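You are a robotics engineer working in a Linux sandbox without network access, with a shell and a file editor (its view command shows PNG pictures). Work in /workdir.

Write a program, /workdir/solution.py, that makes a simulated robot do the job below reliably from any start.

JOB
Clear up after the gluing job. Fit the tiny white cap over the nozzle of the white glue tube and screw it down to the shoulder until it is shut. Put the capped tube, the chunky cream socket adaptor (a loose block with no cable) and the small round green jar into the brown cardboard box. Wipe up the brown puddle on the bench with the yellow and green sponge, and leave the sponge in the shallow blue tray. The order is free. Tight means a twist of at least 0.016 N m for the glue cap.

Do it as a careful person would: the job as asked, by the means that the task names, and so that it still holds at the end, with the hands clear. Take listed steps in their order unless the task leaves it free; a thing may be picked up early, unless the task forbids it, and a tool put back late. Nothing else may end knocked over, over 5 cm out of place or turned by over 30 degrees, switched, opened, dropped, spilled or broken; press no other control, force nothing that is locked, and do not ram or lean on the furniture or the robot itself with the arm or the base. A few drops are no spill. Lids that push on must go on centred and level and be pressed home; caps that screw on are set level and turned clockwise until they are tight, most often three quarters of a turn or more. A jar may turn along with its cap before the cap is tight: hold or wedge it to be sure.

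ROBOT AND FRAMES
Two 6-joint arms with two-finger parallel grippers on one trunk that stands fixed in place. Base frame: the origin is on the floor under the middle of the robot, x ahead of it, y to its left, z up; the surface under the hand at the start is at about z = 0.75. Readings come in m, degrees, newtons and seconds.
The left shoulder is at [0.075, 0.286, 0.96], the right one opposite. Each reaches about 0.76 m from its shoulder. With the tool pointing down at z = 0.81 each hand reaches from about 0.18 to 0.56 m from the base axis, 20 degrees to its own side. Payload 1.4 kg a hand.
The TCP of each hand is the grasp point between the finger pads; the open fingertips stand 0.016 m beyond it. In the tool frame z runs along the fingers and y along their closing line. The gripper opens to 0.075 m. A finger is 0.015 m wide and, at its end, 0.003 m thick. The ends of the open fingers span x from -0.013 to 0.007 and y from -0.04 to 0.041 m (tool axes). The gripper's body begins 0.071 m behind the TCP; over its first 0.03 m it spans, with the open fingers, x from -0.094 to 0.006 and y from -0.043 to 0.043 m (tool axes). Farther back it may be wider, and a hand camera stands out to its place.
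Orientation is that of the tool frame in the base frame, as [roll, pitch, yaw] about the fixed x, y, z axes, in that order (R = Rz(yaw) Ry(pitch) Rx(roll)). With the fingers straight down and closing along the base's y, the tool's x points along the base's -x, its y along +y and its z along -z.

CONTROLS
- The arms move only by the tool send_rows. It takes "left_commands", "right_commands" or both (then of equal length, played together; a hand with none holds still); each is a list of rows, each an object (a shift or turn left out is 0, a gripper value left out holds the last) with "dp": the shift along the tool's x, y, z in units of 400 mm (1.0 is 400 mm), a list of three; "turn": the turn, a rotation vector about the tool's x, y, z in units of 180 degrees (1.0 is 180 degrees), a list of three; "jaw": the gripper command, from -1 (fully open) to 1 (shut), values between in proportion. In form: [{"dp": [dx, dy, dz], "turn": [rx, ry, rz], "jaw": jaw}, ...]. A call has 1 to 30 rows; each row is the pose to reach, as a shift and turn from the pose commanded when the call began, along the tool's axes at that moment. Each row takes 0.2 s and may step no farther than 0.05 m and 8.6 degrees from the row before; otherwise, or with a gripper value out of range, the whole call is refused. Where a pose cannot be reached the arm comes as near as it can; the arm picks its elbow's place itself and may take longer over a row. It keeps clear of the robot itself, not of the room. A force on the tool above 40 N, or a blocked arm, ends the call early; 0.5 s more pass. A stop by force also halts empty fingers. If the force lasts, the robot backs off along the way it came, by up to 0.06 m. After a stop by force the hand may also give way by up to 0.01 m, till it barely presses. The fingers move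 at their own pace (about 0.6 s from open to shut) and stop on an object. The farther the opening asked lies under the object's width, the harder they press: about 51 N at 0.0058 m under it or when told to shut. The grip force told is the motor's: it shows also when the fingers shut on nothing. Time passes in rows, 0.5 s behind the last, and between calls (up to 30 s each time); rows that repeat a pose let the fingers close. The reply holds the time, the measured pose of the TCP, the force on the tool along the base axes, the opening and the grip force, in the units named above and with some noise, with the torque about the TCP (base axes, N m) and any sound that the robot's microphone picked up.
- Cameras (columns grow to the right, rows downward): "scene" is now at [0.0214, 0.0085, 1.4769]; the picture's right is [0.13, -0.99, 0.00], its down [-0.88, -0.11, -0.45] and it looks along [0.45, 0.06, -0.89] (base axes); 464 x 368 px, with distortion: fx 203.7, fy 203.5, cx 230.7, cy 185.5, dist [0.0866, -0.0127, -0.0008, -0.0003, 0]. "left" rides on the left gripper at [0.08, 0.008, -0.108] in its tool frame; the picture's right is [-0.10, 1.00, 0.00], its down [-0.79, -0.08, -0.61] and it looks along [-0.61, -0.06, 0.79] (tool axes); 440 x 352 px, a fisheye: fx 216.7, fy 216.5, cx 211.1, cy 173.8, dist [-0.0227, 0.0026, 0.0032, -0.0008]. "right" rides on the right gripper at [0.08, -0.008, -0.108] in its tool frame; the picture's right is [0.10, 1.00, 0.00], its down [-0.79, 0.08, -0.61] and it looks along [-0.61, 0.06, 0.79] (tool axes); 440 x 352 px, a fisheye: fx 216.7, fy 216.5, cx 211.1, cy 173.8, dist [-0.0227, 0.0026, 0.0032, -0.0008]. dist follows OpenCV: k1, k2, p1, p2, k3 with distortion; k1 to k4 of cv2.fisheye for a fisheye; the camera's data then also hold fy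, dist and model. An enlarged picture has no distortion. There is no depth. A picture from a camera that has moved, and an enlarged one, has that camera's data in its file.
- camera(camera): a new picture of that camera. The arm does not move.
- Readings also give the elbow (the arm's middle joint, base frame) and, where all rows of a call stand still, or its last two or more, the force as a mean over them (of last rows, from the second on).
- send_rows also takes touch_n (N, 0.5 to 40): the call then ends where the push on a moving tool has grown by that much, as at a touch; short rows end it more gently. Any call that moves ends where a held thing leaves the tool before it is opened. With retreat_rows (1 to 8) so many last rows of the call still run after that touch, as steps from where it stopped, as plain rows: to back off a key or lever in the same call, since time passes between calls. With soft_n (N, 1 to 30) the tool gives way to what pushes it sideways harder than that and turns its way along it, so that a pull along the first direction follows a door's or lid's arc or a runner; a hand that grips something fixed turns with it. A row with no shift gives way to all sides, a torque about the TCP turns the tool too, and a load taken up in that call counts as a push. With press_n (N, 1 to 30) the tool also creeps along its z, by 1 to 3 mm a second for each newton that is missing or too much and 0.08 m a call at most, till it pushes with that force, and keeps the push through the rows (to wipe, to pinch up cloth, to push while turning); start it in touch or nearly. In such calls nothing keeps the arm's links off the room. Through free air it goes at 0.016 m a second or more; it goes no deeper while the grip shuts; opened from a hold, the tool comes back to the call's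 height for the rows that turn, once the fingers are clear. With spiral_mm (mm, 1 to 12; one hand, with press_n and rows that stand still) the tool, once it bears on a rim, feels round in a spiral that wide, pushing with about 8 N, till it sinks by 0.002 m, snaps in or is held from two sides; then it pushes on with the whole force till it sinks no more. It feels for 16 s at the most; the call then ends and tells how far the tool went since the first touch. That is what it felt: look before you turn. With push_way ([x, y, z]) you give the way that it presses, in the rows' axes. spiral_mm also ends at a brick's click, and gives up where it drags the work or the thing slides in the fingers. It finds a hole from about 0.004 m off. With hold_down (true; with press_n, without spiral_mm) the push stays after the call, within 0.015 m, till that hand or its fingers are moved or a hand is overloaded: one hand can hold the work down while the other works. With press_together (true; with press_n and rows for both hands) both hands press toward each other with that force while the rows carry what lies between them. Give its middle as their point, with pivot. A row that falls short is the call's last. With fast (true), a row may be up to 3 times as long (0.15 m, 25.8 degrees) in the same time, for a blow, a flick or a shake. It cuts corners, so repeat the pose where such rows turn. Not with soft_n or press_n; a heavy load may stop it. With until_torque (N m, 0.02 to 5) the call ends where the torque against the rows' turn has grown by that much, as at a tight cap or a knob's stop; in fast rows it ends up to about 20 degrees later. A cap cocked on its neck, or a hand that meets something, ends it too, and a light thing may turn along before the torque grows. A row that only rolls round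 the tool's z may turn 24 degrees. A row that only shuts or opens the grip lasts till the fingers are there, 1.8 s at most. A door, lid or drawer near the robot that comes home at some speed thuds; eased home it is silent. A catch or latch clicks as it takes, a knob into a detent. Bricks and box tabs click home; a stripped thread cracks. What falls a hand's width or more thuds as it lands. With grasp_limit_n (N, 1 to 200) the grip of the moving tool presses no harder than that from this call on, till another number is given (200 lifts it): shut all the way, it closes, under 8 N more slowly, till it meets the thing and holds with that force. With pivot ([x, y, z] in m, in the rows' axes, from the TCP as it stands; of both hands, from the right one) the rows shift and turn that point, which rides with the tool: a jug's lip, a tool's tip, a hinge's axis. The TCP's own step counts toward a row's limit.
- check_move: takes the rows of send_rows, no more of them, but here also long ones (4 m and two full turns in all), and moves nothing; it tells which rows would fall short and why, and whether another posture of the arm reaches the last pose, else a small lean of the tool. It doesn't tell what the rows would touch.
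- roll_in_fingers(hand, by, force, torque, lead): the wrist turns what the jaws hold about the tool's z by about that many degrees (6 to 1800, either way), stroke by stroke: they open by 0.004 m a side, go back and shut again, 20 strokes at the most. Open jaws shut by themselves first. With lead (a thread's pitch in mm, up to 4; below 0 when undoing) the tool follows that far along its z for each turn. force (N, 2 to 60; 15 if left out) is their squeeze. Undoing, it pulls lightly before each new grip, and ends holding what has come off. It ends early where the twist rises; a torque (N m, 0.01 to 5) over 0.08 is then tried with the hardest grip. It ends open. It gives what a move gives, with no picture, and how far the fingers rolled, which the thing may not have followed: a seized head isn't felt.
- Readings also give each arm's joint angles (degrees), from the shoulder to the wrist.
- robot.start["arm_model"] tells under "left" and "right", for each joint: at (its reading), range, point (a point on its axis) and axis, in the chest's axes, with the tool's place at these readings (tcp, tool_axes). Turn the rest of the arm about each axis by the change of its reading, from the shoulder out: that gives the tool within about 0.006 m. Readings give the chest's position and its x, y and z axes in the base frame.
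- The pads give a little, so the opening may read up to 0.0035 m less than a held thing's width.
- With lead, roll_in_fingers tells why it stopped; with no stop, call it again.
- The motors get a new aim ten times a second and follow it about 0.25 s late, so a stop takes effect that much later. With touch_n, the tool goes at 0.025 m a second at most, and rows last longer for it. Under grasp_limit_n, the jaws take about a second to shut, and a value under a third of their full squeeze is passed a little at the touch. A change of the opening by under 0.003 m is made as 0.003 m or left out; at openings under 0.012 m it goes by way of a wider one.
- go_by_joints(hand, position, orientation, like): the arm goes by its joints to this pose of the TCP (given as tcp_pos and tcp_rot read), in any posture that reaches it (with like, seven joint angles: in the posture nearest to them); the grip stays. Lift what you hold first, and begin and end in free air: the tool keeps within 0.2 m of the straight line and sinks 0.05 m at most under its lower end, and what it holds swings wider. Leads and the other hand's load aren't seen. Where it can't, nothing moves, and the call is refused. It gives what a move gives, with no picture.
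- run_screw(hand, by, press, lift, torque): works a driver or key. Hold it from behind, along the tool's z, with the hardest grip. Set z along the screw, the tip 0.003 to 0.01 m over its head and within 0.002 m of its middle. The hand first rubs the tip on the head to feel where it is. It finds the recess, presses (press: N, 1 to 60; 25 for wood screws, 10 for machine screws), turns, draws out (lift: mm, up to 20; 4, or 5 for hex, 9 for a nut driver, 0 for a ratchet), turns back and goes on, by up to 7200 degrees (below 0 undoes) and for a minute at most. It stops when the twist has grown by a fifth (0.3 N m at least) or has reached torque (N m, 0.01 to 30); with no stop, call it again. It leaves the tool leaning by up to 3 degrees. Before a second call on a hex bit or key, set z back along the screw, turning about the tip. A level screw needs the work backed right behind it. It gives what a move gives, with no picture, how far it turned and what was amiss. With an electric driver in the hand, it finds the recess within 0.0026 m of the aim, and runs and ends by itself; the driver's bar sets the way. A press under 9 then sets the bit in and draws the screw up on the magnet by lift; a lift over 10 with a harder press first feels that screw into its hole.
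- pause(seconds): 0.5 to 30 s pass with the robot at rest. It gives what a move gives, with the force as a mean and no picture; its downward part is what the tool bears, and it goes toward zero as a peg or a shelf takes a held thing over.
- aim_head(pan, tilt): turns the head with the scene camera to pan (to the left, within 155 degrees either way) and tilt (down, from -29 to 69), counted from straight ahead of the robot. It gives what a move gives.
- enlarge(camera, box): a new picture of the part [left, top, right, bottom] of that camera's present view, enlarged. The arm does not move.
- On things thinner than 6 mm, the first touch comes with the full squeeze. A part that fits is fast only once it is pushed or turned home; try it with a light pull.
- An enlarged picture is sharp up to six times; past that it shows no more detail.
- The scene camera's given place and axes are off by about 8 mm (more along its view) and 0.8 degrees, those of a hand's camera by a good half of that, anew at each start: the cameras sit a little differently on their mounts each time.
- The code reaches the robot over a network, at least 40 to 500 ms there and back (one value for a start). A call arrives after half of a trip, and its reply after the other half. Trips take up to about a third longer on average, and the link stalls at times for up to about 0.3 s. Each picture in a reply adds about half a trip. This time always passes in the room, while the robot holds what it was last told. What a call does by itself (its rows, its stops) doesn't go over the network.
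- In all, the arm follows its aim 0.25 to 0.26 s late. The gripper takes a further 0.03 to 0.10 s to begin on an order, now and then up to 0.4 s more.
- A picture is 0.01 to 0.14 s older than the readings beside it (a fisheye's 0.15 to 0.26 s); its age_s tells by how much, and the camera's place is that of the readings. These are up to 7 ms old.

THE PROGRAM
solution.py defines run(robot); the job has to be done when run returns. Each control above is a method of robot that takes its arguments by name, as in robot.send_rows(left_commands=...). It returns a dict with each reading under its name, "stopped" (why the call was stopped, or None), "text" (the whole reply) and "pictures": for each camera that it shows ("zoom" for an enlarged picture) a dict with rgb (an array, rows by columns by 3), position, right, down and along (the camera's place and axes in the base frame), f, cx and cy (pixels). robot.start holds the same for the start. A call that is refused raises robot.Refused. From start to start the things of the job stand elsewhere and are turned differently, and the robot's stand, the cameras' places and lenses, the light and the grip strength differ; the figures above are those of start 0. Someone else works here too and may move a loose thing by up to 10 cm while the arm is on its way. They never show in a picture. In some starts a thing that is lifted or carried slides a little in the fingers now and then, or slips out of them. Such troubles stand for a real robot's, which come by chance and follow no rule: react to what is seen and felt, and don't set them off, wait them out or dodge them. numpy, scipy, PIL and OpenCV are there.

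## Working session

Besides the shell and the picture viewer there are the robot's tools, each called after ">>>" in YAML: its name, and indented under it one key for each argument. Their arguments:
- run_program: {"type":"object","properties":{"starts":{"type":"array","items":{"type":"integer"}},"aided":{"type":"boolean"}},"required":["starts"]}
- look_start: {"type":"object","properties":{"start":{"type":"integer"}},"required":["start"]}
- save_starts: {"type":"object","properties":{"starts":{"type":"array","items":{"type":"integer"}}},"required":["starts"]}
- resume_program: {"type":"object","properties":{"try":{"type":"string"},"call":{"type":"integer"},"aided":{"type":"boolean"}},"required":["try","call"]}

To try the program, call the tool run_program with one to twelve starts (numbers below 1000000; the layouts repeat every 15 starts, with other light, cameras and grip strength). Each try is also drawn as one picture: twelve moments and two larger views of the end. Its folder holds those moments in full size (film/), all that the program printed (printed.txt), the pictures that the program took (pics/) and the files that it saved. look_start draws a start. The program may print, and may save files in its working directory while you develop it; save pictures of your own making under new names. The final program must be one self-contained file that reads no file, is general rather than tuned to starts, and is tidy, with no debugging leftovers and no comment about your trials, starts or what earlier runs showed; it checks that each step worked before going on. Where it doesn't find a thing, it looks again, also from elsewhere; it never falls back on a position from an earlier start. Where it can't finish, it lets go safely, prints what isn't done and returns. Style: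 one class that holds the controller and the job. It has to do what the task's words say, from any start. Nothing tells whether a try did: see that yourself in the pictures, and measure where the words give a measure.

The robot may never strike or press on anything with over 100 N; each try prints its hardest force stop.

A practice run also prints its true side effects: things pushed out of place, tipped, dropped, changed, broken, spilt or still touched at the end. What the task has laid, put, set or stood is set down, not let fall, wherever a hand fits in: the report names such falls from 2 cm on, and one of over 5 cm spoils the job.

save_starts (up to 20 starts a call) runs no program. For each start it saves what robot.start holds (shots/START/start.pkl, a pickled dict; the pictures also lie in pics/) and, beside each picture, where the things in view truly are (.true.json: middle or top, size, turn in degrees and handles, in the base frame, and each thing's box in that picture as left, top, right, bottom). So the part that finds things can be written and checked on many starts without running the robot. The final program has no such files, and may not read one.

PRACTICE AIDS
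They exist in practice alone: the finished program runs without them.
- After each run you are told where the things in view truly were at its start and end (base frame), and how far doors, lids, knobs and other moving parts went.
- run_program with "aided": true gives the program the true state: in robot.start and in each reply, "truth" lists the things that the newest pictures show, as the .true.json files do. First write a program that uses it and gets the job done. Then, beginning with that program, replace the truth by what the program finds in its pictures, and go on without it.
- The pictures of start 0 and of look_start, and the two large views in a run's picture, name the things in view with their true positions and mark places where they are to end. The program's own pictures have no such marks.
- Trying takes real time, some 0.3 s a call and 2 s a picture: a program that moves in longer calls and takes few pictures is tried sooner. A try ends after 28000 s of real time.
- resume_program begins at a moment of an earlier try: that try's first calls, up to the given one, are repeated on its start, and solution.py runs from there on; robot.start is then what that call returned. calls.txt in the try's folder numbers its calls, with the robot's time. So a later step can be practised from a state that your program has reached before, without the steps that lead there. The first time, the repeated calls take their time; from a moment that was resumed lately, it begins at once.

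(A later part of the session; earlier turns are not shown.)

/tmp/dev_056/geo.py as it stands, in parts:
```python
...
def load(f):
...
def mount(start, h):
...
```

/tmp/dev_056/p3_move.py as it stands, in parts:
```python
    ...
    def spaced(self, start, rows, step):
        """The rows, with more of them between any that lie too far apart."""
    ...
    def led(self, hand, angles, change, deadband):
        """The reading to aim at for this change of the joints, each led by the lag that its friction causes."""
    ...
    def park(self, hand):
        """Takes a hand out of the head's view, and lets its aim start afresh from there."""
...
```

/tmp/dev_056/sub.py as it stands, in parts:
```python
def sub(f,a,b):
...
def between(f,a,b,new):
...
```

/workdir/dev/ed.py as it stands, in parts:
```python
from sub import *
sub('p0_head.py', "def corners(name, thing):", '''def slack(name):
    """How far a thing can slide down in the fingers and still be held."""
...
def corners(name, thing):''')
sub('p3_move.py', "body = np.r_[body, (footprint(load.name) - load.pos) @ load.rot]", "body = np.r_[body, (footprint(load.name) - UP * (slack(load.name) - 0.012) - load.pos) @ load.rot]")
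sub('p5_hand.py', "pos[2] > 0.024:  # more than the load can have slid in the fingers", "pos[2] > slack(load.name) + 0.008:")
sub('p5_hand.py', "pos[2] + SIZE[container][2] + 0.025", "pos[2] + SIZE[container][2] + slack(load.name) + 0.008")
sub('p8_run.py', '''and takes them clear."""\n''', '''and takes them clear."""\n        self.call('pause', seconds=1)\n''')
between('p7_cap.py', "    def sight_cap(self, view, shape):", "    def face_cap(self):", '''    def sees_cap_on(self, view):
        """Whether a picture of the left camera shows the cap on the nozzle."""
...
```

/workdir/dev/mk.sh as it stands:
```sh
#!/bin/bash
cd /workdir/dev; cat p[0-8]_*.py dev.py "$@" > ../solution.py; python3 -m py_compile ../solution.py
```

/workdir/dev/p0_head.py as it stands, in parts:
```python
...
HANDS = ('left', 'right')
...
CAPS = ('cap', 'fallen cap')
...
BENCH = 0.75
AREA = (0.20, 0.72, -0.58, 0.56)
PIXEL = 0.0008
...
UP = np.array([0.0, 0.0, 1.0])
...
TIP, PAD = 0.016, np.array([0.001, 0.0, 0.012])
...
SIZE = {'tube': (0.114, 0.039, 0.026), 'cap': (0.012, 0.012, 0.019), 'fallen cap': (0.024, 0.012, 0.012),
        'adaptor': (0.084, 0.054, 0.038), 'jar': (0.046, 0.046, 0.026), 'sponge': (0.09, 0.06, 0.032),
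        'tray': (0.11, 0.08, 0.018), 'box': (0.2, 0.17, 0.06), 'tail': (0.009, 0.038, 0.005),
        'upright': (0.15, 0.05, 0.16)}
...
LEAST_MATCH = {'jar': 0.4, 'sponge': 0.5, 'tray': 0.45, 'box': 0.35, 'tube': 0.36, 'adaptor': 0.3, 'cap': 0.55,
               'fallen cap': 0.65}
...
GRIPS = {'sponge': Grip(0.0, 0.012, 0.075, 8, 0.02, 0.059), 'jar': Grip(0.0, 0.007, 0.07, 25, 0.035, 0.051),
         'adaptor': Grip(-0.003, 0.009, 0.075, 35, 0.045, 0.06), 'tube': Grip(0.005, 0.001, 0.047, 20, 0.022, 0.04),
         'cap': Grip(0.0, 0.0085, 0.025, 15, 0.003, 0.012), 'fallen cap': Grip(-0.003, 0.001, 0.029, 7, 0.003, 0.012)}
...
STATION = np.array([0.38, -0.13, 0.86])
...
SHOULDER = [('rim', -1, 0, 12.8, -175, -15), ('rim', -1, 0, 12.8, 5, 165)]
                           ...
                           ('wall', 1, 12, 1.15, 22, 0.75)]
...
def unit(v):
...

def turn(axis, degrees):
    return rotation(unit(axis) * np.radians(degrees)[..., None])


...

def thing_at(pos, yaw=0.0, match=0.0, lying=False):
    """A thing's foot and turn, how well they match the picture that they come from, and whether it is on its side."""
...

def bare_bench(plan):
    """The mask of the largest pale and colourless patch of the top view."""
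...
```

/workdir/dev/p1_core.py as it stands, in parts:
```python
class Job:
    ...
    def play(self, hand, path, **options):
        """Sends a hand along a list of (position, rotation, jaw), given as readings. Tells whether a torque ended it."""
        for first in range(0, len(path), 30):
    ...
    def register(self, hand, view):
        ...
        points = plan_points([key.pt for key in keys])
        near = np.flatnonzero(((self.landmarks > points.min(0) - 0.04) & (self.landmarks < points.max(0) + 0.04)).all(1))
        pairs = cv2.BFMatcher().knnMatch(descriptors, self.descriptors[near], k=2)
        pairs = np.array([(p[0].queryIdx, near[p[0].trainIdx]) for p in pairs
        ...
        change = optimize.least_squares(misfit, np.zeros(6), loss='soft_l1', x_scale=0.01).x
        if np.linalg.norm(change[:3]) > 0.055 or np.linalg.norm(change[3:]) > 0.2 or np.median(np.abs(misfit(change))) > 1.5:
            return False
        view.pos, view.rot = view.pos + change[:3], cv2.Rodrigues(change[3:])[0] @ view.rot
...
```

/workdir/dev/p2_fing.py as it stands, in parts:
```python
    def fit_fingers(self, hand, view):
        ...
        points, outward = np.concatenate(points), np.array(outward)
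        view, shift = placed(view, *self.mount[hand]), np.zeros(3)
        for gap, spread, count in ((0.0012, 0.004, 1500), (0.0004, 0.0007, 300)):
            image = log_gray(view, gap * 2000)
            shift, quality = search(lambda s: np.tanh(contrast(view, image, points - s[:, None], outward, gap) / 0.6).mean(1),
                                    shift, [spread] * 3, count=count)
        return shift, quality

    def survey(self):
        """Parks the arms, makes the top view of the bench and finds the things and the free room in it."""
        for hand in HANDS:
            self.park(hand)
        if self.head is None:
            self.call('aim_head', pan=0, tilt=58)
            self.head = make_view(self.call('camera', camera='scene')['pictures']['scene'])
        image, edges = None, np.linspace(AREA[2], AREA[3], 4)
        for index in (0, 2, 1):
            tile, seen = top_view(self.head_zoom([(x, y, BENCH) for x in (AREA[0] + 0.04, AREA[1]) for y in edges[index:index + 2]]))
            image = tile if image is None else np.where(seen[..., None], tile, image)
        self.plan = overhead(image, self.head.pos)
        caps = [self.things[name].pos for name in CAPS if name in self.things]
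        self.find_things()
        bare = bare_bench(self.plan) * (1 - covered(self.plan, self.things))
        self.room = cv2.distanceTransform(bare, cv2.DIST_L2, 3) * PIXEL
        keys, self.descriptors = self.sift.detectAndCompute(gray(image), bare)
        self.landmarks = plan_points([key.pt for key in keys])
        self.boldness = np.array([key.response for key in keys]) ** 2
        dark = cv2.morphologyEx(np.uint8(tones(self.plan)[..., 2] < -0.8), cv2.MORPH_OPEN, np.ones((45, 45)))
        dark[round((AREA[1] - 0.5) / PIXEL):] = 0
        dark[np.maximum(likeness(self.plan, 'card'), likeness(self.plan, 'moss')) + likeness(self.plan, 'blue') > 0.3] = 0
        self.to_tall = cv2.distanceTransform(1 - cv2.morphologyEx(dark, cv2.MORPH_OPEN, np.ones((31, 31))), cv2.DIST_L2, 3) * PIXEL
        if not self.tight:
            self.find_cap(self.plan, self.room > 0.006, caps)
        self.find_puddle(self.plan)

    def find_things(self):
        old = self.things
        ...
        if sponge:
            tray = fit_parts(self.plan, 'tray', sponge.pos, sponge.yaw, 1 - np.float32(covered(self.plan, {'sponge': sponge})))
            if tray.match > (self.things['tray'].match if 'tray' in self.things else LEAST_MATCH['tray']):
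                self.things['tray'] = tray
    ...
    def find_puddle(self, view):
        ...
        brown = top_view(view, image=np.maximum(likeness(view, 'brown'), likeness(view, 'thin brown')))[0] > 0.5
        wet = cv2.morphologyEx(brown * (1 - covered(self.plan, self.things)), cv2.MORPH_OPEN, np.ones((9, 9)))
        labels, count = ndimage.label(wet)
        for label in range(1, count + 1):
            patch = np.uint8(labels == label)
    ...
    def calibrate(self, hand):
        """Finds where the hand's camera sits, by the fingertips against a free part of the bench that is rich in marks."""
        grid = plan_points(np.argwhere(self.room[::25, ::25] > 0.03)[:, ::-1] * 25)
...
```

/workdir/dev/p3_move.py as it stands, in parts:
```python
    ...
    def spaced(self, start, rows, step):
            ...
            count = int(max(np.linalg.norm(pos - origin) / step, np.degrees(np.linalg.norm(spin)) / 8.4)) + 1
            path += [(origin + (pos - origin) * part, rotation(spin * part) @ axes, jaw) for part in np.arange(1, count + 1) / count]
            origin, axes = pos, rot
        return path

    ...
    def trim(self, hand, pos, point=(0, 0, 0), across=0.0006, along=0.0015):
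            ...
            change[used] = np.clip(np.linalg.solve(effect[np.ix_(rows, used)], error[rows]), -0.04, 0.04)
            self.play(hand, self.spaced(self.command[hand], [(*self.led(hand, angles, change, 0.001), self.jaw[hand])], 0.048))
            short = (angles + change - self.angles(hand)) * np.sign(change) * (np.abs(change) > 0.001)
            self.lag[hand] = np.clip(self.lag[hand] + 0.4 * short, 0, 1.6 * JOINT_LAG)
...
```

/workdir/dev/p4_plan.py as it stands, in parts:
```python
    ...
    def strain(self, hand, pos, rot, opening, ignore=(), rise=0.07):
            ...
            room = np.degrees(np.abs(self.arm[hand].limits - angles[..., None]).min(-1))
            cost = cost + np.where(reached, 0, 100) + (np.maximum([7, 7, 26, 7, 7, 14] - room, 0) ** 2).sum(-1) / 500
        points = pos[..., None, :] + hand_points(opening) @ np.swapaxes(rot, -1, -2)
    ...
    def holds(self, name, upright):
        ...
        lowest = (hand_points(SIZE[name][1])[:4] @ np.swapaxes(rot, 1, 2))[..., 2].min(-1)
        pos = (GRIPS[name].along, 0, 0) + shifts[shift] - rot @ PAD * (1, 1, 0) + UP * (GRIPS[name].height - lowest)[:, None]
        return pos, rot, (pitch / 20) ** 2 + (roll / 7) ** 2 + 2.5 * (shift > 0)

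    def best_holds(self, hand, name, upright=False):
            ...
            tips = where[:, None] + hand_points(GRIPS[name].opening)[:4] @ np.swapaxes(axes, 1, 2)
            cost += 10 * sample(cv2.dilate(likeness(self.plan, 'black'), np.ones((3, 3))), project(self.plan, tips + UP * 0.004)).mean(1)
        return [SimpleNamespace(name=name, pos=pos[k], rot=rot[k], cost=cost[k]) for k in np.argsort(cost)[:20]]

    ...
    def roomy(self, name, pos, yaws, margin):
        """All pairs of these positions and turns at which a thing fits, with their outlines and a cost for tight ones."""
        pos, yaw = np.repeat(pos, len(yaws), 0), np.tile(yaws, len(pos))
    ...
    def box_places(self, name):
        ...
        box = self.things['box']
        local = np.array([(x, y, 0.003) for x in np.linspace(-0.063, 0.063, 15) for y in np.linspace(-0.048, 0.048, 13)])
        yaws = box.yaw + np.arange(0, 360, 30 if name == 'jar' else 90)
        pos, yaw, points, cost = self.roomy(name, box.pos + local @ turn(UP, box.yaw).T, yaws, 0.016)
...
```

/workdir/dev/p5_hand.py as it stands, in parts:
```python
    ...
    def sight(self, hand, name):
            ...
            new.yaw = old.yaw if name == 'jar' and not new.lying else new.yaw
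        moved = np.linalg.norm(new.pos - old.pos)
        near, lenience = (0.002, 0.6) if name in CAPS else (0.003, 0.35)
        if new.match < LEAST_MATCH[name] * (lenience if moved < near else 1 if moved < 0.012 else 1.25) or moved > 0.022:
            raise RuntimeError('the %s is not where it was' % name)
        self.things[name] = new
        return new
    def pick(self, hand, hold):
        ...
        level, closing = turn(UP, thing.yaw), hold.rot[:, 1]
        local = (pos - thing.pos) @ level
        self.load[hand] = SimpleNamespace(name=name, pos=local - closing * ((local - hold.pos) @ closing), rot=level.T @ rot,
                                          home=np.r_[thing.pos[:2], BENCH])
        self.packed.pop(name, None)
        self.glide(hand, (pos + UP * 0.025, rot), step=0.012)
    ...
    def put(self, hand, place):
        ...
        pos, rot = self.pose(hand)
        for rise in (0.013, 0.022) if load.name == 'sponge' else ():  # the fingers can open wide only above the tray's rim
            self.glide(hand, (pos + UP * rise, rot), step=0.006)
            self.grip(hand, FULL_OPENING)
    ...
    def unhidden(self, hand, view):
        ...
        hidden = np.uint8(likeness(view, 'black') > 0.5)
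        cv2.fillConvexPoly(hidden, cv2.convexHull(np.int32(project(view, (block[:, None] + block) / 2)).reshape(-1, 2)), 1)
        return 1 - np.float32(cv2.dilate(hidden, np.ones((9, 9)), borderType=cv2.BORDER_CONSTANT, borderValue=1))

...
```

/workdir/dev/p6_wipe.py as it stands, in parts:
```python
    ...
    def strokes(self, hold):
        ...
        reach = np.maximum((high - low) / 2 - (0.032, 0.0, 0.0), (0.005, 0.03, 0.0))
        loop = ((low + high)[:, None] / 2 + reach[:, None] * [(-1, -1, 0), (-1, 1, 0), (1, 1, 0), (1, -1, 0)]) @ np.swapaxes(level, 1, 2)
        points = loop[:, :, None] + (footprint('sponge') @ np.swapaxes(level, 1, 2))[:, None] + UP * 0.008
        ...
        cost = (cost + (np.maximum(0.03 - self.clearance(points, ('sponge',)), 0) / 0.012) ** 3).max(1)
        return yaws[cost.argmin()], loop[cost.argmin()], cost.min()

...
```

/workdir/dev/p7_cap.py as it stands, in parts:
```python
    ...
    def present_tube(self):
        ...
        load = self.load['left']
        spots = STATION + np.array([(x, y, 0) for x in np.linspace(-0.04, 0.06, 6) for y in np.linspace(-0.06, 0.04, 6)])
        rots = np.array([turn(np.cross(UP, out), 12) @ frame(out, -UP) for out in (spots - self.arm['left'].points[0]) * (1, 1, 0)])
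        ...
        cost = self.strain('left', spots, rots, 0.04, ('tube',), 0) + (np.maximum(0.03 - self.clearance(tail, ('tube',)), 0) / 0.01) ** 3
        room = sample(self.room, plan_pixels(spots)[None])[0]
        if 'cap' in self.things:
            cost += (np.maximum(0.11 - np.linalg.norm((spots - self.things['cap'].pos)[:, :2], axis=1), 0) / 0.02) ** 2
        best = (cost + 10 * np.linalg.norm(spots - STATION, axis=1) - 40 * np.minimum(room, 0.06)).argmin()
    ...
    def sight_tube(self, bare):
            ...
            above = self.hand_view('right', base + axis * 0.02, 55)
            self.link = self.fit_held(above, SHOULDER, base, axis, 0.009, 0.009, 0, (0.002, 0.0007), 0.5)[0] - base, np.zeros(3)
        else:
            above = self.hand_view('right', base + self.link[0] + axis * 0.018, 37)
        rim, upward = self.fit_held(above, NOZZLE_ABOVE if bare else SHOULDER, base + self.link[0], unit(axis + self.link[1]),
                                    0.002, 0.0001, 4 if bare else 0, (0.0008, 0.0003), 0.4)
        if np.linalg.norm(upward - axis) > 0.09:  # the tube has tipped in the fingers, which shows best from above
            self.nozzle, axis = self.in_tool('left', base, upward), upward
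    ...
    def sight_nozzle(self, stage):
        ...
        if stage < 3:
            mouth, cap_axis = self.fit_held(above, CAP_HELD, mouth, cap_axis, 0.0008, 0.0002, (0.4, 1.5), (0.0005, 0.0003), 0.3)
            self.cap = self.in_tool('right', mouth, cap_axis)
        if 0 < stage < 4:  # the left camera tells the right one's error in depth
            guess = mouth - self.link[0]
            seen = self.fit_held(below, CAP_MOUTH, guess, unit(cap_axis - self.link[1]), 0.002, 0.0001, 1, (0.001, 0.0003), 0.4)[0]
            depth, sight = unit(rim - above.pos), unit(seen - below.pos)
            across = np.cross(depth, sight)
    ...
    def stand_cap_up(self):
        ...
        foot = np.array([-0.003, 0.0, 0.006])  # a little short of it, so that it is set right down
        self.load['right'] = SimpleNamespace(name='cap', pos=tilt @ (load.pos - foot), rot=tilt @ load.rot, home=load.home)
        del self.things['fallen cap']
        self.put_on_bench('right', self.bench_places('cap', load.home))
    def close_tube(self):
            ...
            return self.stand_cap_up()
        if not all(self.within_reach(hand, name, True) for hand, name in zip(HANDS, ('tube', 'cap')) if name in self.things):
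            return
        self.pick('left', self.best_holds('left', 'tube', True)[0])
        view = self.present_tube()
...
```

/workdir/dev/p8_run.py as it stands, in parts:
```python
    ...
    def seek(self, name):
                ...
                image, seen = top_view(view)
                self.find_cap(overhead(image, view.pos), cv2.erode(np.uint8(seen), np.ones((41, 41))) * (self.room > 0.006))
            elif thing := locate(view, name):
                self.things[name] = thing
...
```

```bash
cd /workdir/dev; python3 - <<'E'
from sub import *
import re,glob
f='p0_head.py'
sub(f,"def turn(axis, degrees):",'''def turned(points, rot):
    """A set of points as each of one or many rotations turns it."""
    return points @ np.swapaxes(rot, -1, -2)


def turn(axis, degrees):''')
sub(f,"def thing_at(",'''def lack(value, wanted, step):
    """By how many steps a value falls short of the wanted one."""
    return np.maximum(wanted - value, 0) / step


def thing_at(''')
sub(f,"def bare_bench(plan):",'''def opened(mask, size):
    return cv2.morphologyEx(np.uint8(mask), cv2.MORPH_OPEN, np.ones((size, size)))


def depth_in(mask):
    """How far, in metres, each pixel of a top view lies inside the mask."""
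    return cv2.distanceTransform(np.uint8(mask), cv2.DIST_L2, 3) * PIXEL


def tall_things(plan):
    """The mask of the large dark things at the back of the bench, which may stand tall."""
    dark = opened(tones(plan)[..., 2] < -0.8, 45)
    dark[round((AREA[1] - 0.5) / PIXEL):] = 0
    dark[np.maximum(likeness(plan, 'card'), likeness(plan, 'moss')) + likeness(plan, 'blue') > 0.3] = 0
    return opened(dark, 31)


def bare_bench(plan):''')
f='p1_core.py'
sub(f,'Sends a hand along a list of (position, rotation, jaw), given as readings. Tells whether a torque ended it.','Sends a hand along (position, rotation, jaw) rows, given as readings. Tells whether a torque ended them.')
sub(f,"""        near = np.flatnonzero(((self.landmarks > points.min(0) - 0.04) & (self.landmarks < points.max(0) + 0.04)).all(1))
""","""        low, high = points.min(0) - 0.04, points.max(0) + 0.04
        near = np.flatnonzero(((self.landmarks > low) & (self.landmarks < high)).all(1))
""")
sub(f,"""        if np.linalg.norm(change[:3]) > 0.055 or np.linalg.norm(change[3:]) > 0.2 or np.median(np.abs(misfit(change))) > 1.5:
""","""        far = np.linalg.norm(change[:3]) > 0.055 or np.linalg.norm(change[3:]) > 0.2
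        if far or np.median(np.abs(misfit(change))) > 1.5:
""")
f='p2_fing.py'
between(f,"        view, shift = placed(view, *self.mount[hand])","    def find_things(",'''        view, shift = placed(view, *self.mount[hand]), np.zeros(3)

        def score(shifts):
            return np.tanh(contrast(view, image, points - shifts[:, None], outward, gap) / 0.6).mean(1)

        for gap, spread, count in ((0.0012, 0.004, 1500), (0.0004, 0.0007, 300)):
            image = log_gray(view, gap * 2000)
            shift, quality = search(score, shift, [spread] * 3, count=count)
        return shift, quality

    def survey(self):
        """Parks the arms, makes the top view of the bench and finds the things and the free room in it."""
        for hand in HANDS:
            self.park(hand)
        if self.head is None:
            self.call('aim_head', pan=0, tilt=58)
            self.head = make_view(self.call('camera', camera='scene')['pictures']['scene'])
        image, edges = None, np.linspace(AREA[2], AREA[3], 4)
        for index in (0, 2, 1):
            third = [(x, y, BENCH) for x in (AREA[0] + 0.04, AREA[1]) for y in edges[index:index + 2]]
            tile, seen = top_view(self.head_zoom(third))
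            image = tile if image is None else np.where(seen[..., None], tile, image)
        self.plan = overhead(image, self.head.pos)
        caps = [self.things[name].pos for name in CAPS if name in self.things]
        self.find_things()
        bare = bare_bench(self.plan) * (1 - covered(self.plan, self.things))
        self.room, self.to_tall = depth_in(bare), depth_in(1 - tall_things(self.plan))
        keys, self.descriptors = self.sift.detectAndCompute(gray(image), bare)
        self.landmarks = plan_points([key.pt for key in keys])
        self.boldness = np.array([key.response for key in keys]) ** 2
        if not self.tight:
            self.find_cap(self.plan, self.room > 0.006, caps)
        self.find_puddle(self.plan)

''')
sub(f,"""            tray = fit_parts(self.plan, 'tray', sponge.pos, sponge.yaw, 1 - np.float32(covered(self.plan, {'sponge': sponge})))
""","""            around = 1 - np.float32(covered(self.plan, {'sponge': sponge}))
            tray = fit_parts(self.plan, 'tray', sponge.pos, sponge.yaw, around)
""")
sub(f,"""        wet = cv2.morphologyEx(brown * (1 - covered(self.plan, self.things)), cv2.MORPH_OPEN, np.ones((9, 9)))
        labels, count = ndimage.label(wet)
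""","""        labels, count = ndimage.label(opened(brown * (1 - covered(self.plan, self.things)), 9))
""")
sub(f,"by the fingertips against a free part of the bench that is rich in marks.","by the fingertips against a free and well-marked part of the bench.")
f='p3_move.py'
sub(f,"""            path += [(origin + (pos - origin) * part, rotation(spin * part) @ axes, jaw) for part in np.arange(1, count + 1) / count]
""","""            path += [(origin + (pos - origin) * part, rotation(spin * part) @ axes, jaw)
                     for part in np.arange(1, count + 1) / count]
""")
sub(f,"""            self.play(hand, self.spaced(self.command[hand], [(*self.led(hand, angles, change, 0.001), self.jaw[hand])], 0.048))
""","""            row = (*self.led(hand, angles, change, 0.001), self.jaw[hand])
            self.play(hand, self.spaced(self.command[hand], [row], 0.048))
""")
f='p4_plan.py'
sub(f,"""        pos = (GRIPS[name].along, 0, 0) + shifts[shift] - rot @ PAD * (1, 1, 0) + UP * (GRIPS[name].height - lowest)[:, None]
""","""        pos = (GRIPS[name].along, 0, GRIPS[name].height) + shifts[shift] - rot @ PAD * (1, 1, 0) - UP * lowest[:, None]
""")
sub(f,"""            cost += 10 * sample(cv2.dilate(likeness(self.plan, 'black'), np.ones((3, 3))), project(self.plan, tips + UP * 0.004)).mean(1)
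""","""            cables = cv2.dilate(likeness(self.plan, 'black'), np.ones((3, 3)))
            cost += 10 * sample(cables, project(self.plan, tips + UP * 0.004)).mean(1)
""")
sub(f,"All pairs of these positions and turns at which a thing fits, with their outlines and a cost for tight ones.","The pairs of these positions and turns at which a thing fits, their outlines and a cost for tight ones.")
sub(f,"""        local = np.array([(x, y, 0.003) for x in np.linspace(-0.063, 0.063, 15) for y in np.linspace(-0.048, 0.048, 13)])
""","""        local = np.array([(0.009 * i, 0.008 * j, 0.003) for i in range(-7, 8) for j in range(-6, 7)])
""")
sub(f,"(np.maximum([7, 7, 26, 7, 7, 14] - room, 0) ** 2).sum(-1) / 500","(lack(room, [7, 7, 26, 7, 7, 14], 22.4) ** 2).sum(-1)")
f='p5_hand.py'
between(f,"        moved = np.linalg.norm(new.pos - old.pos)\n","            raise RuntimeError('the %s is not where","""        moved = np.linalg.norm(new.pos - old.pos)
        near, lenience = (0.002, 0.6) if name in CAPS else (0.003, 0.35)
        least = LEAST_MATCH[name] * (lenience if moved < near else 1 if moved < 0.012 else 1.25)
        if new.match < least or moved > 0.022:
""")
between(f,"        local = (pos - thing.pos) @ level\n","        self.packed.pop","""        local = (pos - thing.pos) @ level
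        local -= closing * ((local - hold.pos) @ closing)  # the fingers have centred it
        self.load[hand] = SimpleNamespace(name=name, pos=local, rot=level.T @ rot, home=np.r_[thing.pos[:2], BENCH])
""")
sub(f,"""        for rise in (0.013, 0.022) if load.name == 'sponge' else ():  # the fingers can open wide only above the tray's rim
""","""        for rise in (0.013, 0.022) if load.name == 'sponge' else ():  # the tray's rim hems the fingers in
""")
sub(f,"""        cv2.fillConvexPoly(hidden, cv2.convexHull(np.int32(project(view, (block[:, None] + block) / 2)).reshape(-1, 2)), 1)
""","""        edges = project(view, (block[:, None] + block) / 2).reshape(-1, 2)
        cv2.fillConvexPoly(hidden, cv2.convexHull(np.int32(edges)), 1)
""")
f='p6_wipe.py'
between(f,"        loop = ((low + high)","        return yaws[","""        signs = [(-1, -1, 0), (-1, 1, 0), (1, 1, 0), (1, -1, 0)]
        loop = turned((low + high)[:, None] / 2 + reach[:, None] * signs, level)
        points = loop[:, :, None] + turned(footprint('sponge'), level)[:, None] + UP * 0.008
        pos, rot = carried(loop, np.repeat(yaws[:, None], 4, 1), hold.pos, hold.rot)
        cost = self.strain('right', pos, rot, 0.05, ('sponge',), 0.03)
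        cost = (cost + lack(self.clearance(points, ('sponge',)), 0.03, 0.012) ** 3).max(1)
""")
f='p7_cap.py'
between(f,"        spots = STATION + ","        room = sample(","""        spots = STATION + 0.02 * np.array([(i, j, 0) for i in range(-2, 4) for j in range(-3, 3)])
        outward = (spots - self.arm['left'].points[0]) * (1, 1, 0)
        rots = np.array([turn(np.cross(UP, out), 12) @ frame(out, -UP) for out in outward])
        tail = spots[:, None] + turned((footprint('tube') - load.pos) @ load.rot, rots)
        cost = self.strain('left', spots, rots, 0.04, ('tube',), 0)
        cost += lack(self.clearance(tail, ('tube',)), 0.03, 0.01) ** 3
""")
sub(f,"(np.maximum(0.11 - np.linalg.norm((spots - self.things['cap'].pos)[:, :2], axis=1), 0) / 0.02) ** 2","lack(np.linalg.norm((spots - self.things['cap'].pos)[:, :2], axis=1), 0.11, 0.02) ** 2")
sub(f,"""            self.link = self.fit_held(above, SHOULDER, base, axis, 0.009, 0.009, 0, (0.002, 0.0007), 0.5)[0] - base, np.zeros(3)
""","""            rim = self.fit_held(above, SHOULDER, base, axis, 0.009, 0.009, 0, (0.002, 0.0007), 0.5)[0]
            self.link = rim - base, np.zeros(3)
""")
between(f,"        rim, upward = self.fit_held(above, NOZZLE_ABOVE","        if np.linalg.norm(upward","""        rim, upward = self.fit_held(above, NOZZLE_ABOVE if bare else SHOULDER, base + self.link[0],
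                                    unit(axis + self.link[1]), 0.002, 0.0001, 4 if bare else 0, (0.0008, 0.0003), 0.4)
""")
sub(f,"mouth, cap_axis, 0.0008, 0.0002, (0.4, 1.5), (0.0005, 0.0003), 0.3)","mouth, cap_axis, 0.0008, 0.0002, (0.4, 1.5),\n                                            (0.0005, 0.0003), 0.3)")
sub(f,"""            guess = mouth - self.link[0]
            seen = self.fit_held(below, CAP_MOUTH, guess, unit(cap_axis - self.link[1]), 0.002, 0.0001, 1, (0.001, 0.0003), 0.4)[0]
""","""            guess, upward = mouth - self.link[0], unit(cap_axis - self.link[1])
            seen = self.fit_held(below, CAP_MOUTH, guess, upward, 0.002, 0.0001, 1, (0.001, 0.0003), 0.4)[0]
""")
sub(f,"""        self.load['right'] = SimpleNamespace(name='cap', pos=tilt @ (load.pos - foot), rot=tilt @ load.rot, home=load.home)
""","""        load.name, load.pos, load.rot = 'cap', tilt @ (load.pos - foot), tilt @ load.rot
""")
sub(f,"""        if not all(self.within_reach(hand, name, True) for hand, name in zip(HANDS, ('tube', 'cap')) if name in self.things):
            return
""","""        for hand, name in zip(HANDS, ('tube', 'cap')):
            if name in self.things and not self.within_reach(hand, name, True):
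                return
""")
f='p8_run.py'
sub(f,"""                self.find_cap(overhead(image, view.pos), cv2.erode(np.uint8(seen), np.ones((41, 41))) * (self.room > 0.006))
""","""                self.find_cap(overhead(image, view.pos), (depth_in(seen) > 0.016) & (self.room > 0.006))
""")
for f in sorted(glob.glob('p[0-8]_*.py')):
    s=open(f).read()
    s=re.sub(r"\(np\.maximum\((\w[\w.]*) - (\w+(?:\[fits\])?), 0\) / ([\d.]+)\)",r"lack(\2, \1, \3)",s)
    s=re.sub(r"(hand_points\([^()]*\)(?:\[:4\])?|footprint\(name\)|body) @ np\.swapaxes\((\w+|turn\(UP, yaw\)), (?:1, 2|-1, -2)\)",r"turned(\1, \2)",s)
    s=s.replace("(turned(hand_points(SIZE[name][1])[:4], rot))[..., 2]","turned(hand_points(SIZE[name][1])[:4], rot)[..., 2]")
    open(f,'w').write(s)
E
grep -nE '^.{121,}$' p[0-8]_*.py | cut -c1-150; grep -n "lack(\|turned(\|swapaxes" p[1-8]_*.py | cut -c1-140 | sed 's/  */ /g' | grep -v "^p[67]"; ./mk.sh e13.py
```

```text
p1_core.py:82: error = np.concatenate([pos - at, 0.07 * rotvec(rot @ np.swapaxes(now, -1, -2))], -1)[..., None]
p1_core.py:88: step = np.linalg.solve(effect @ np.swapaxes(effect, -1, -2) + 1e-5 * np.eye(6), effect @ error)[..., 0]
p3_move.py:57: body = np.r_[body, (footprint(load.name) - UP * (slack(load.name) - 0.012) - load.pos) @ load.rot]
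p3_move.py:58: body = turned(body, rots)
p4_plan.py:25: cost = cost + np.where(reached, 0, 100) + (lack(room, [7, 7, 26, 7, 7, 14], 22.4) ** 2).sum(-1)
p4_plan.py:26: points = pos[..., None, :] + turned(hand_points(opening), rot)
p4_plan.py:28: return cost + lack(gap, 0.02, 0.01) ** 3
p4_plan.py:39: lowest = turned(hand_points(SIZE[name][1])[:4], rot)[..., 2].min(-1)
p4_plan.py:50: tips = where[:, None] + turned(hand_points(GRIPS[name].opening)[:4], axes)
p4_plan.py:73: points = pos[:, None] + turned(footprint(name), turn(UP, yaw)) + UP * 0.008
p4_plan.py:76: return pos[fits], yaw[fits], points[fits], lack(gap[fits], margin, 0.008) ** 2
p4_plan.py:84: cost = cost + lack(edge, 0.02, 0.008) ** 2 + 4 * np.linalg.norm(pos - near, axis=1)
p5_hand.py:78: if self.pose(hand)[0][2] - pos[2] > slack(load.name) + 0.008:
p5_hand.py:128: over, height = old.pos - 0.022 * rot[:, 0], pos[2] + SIZE[container][2] + slack(load.name) + 0.008
```

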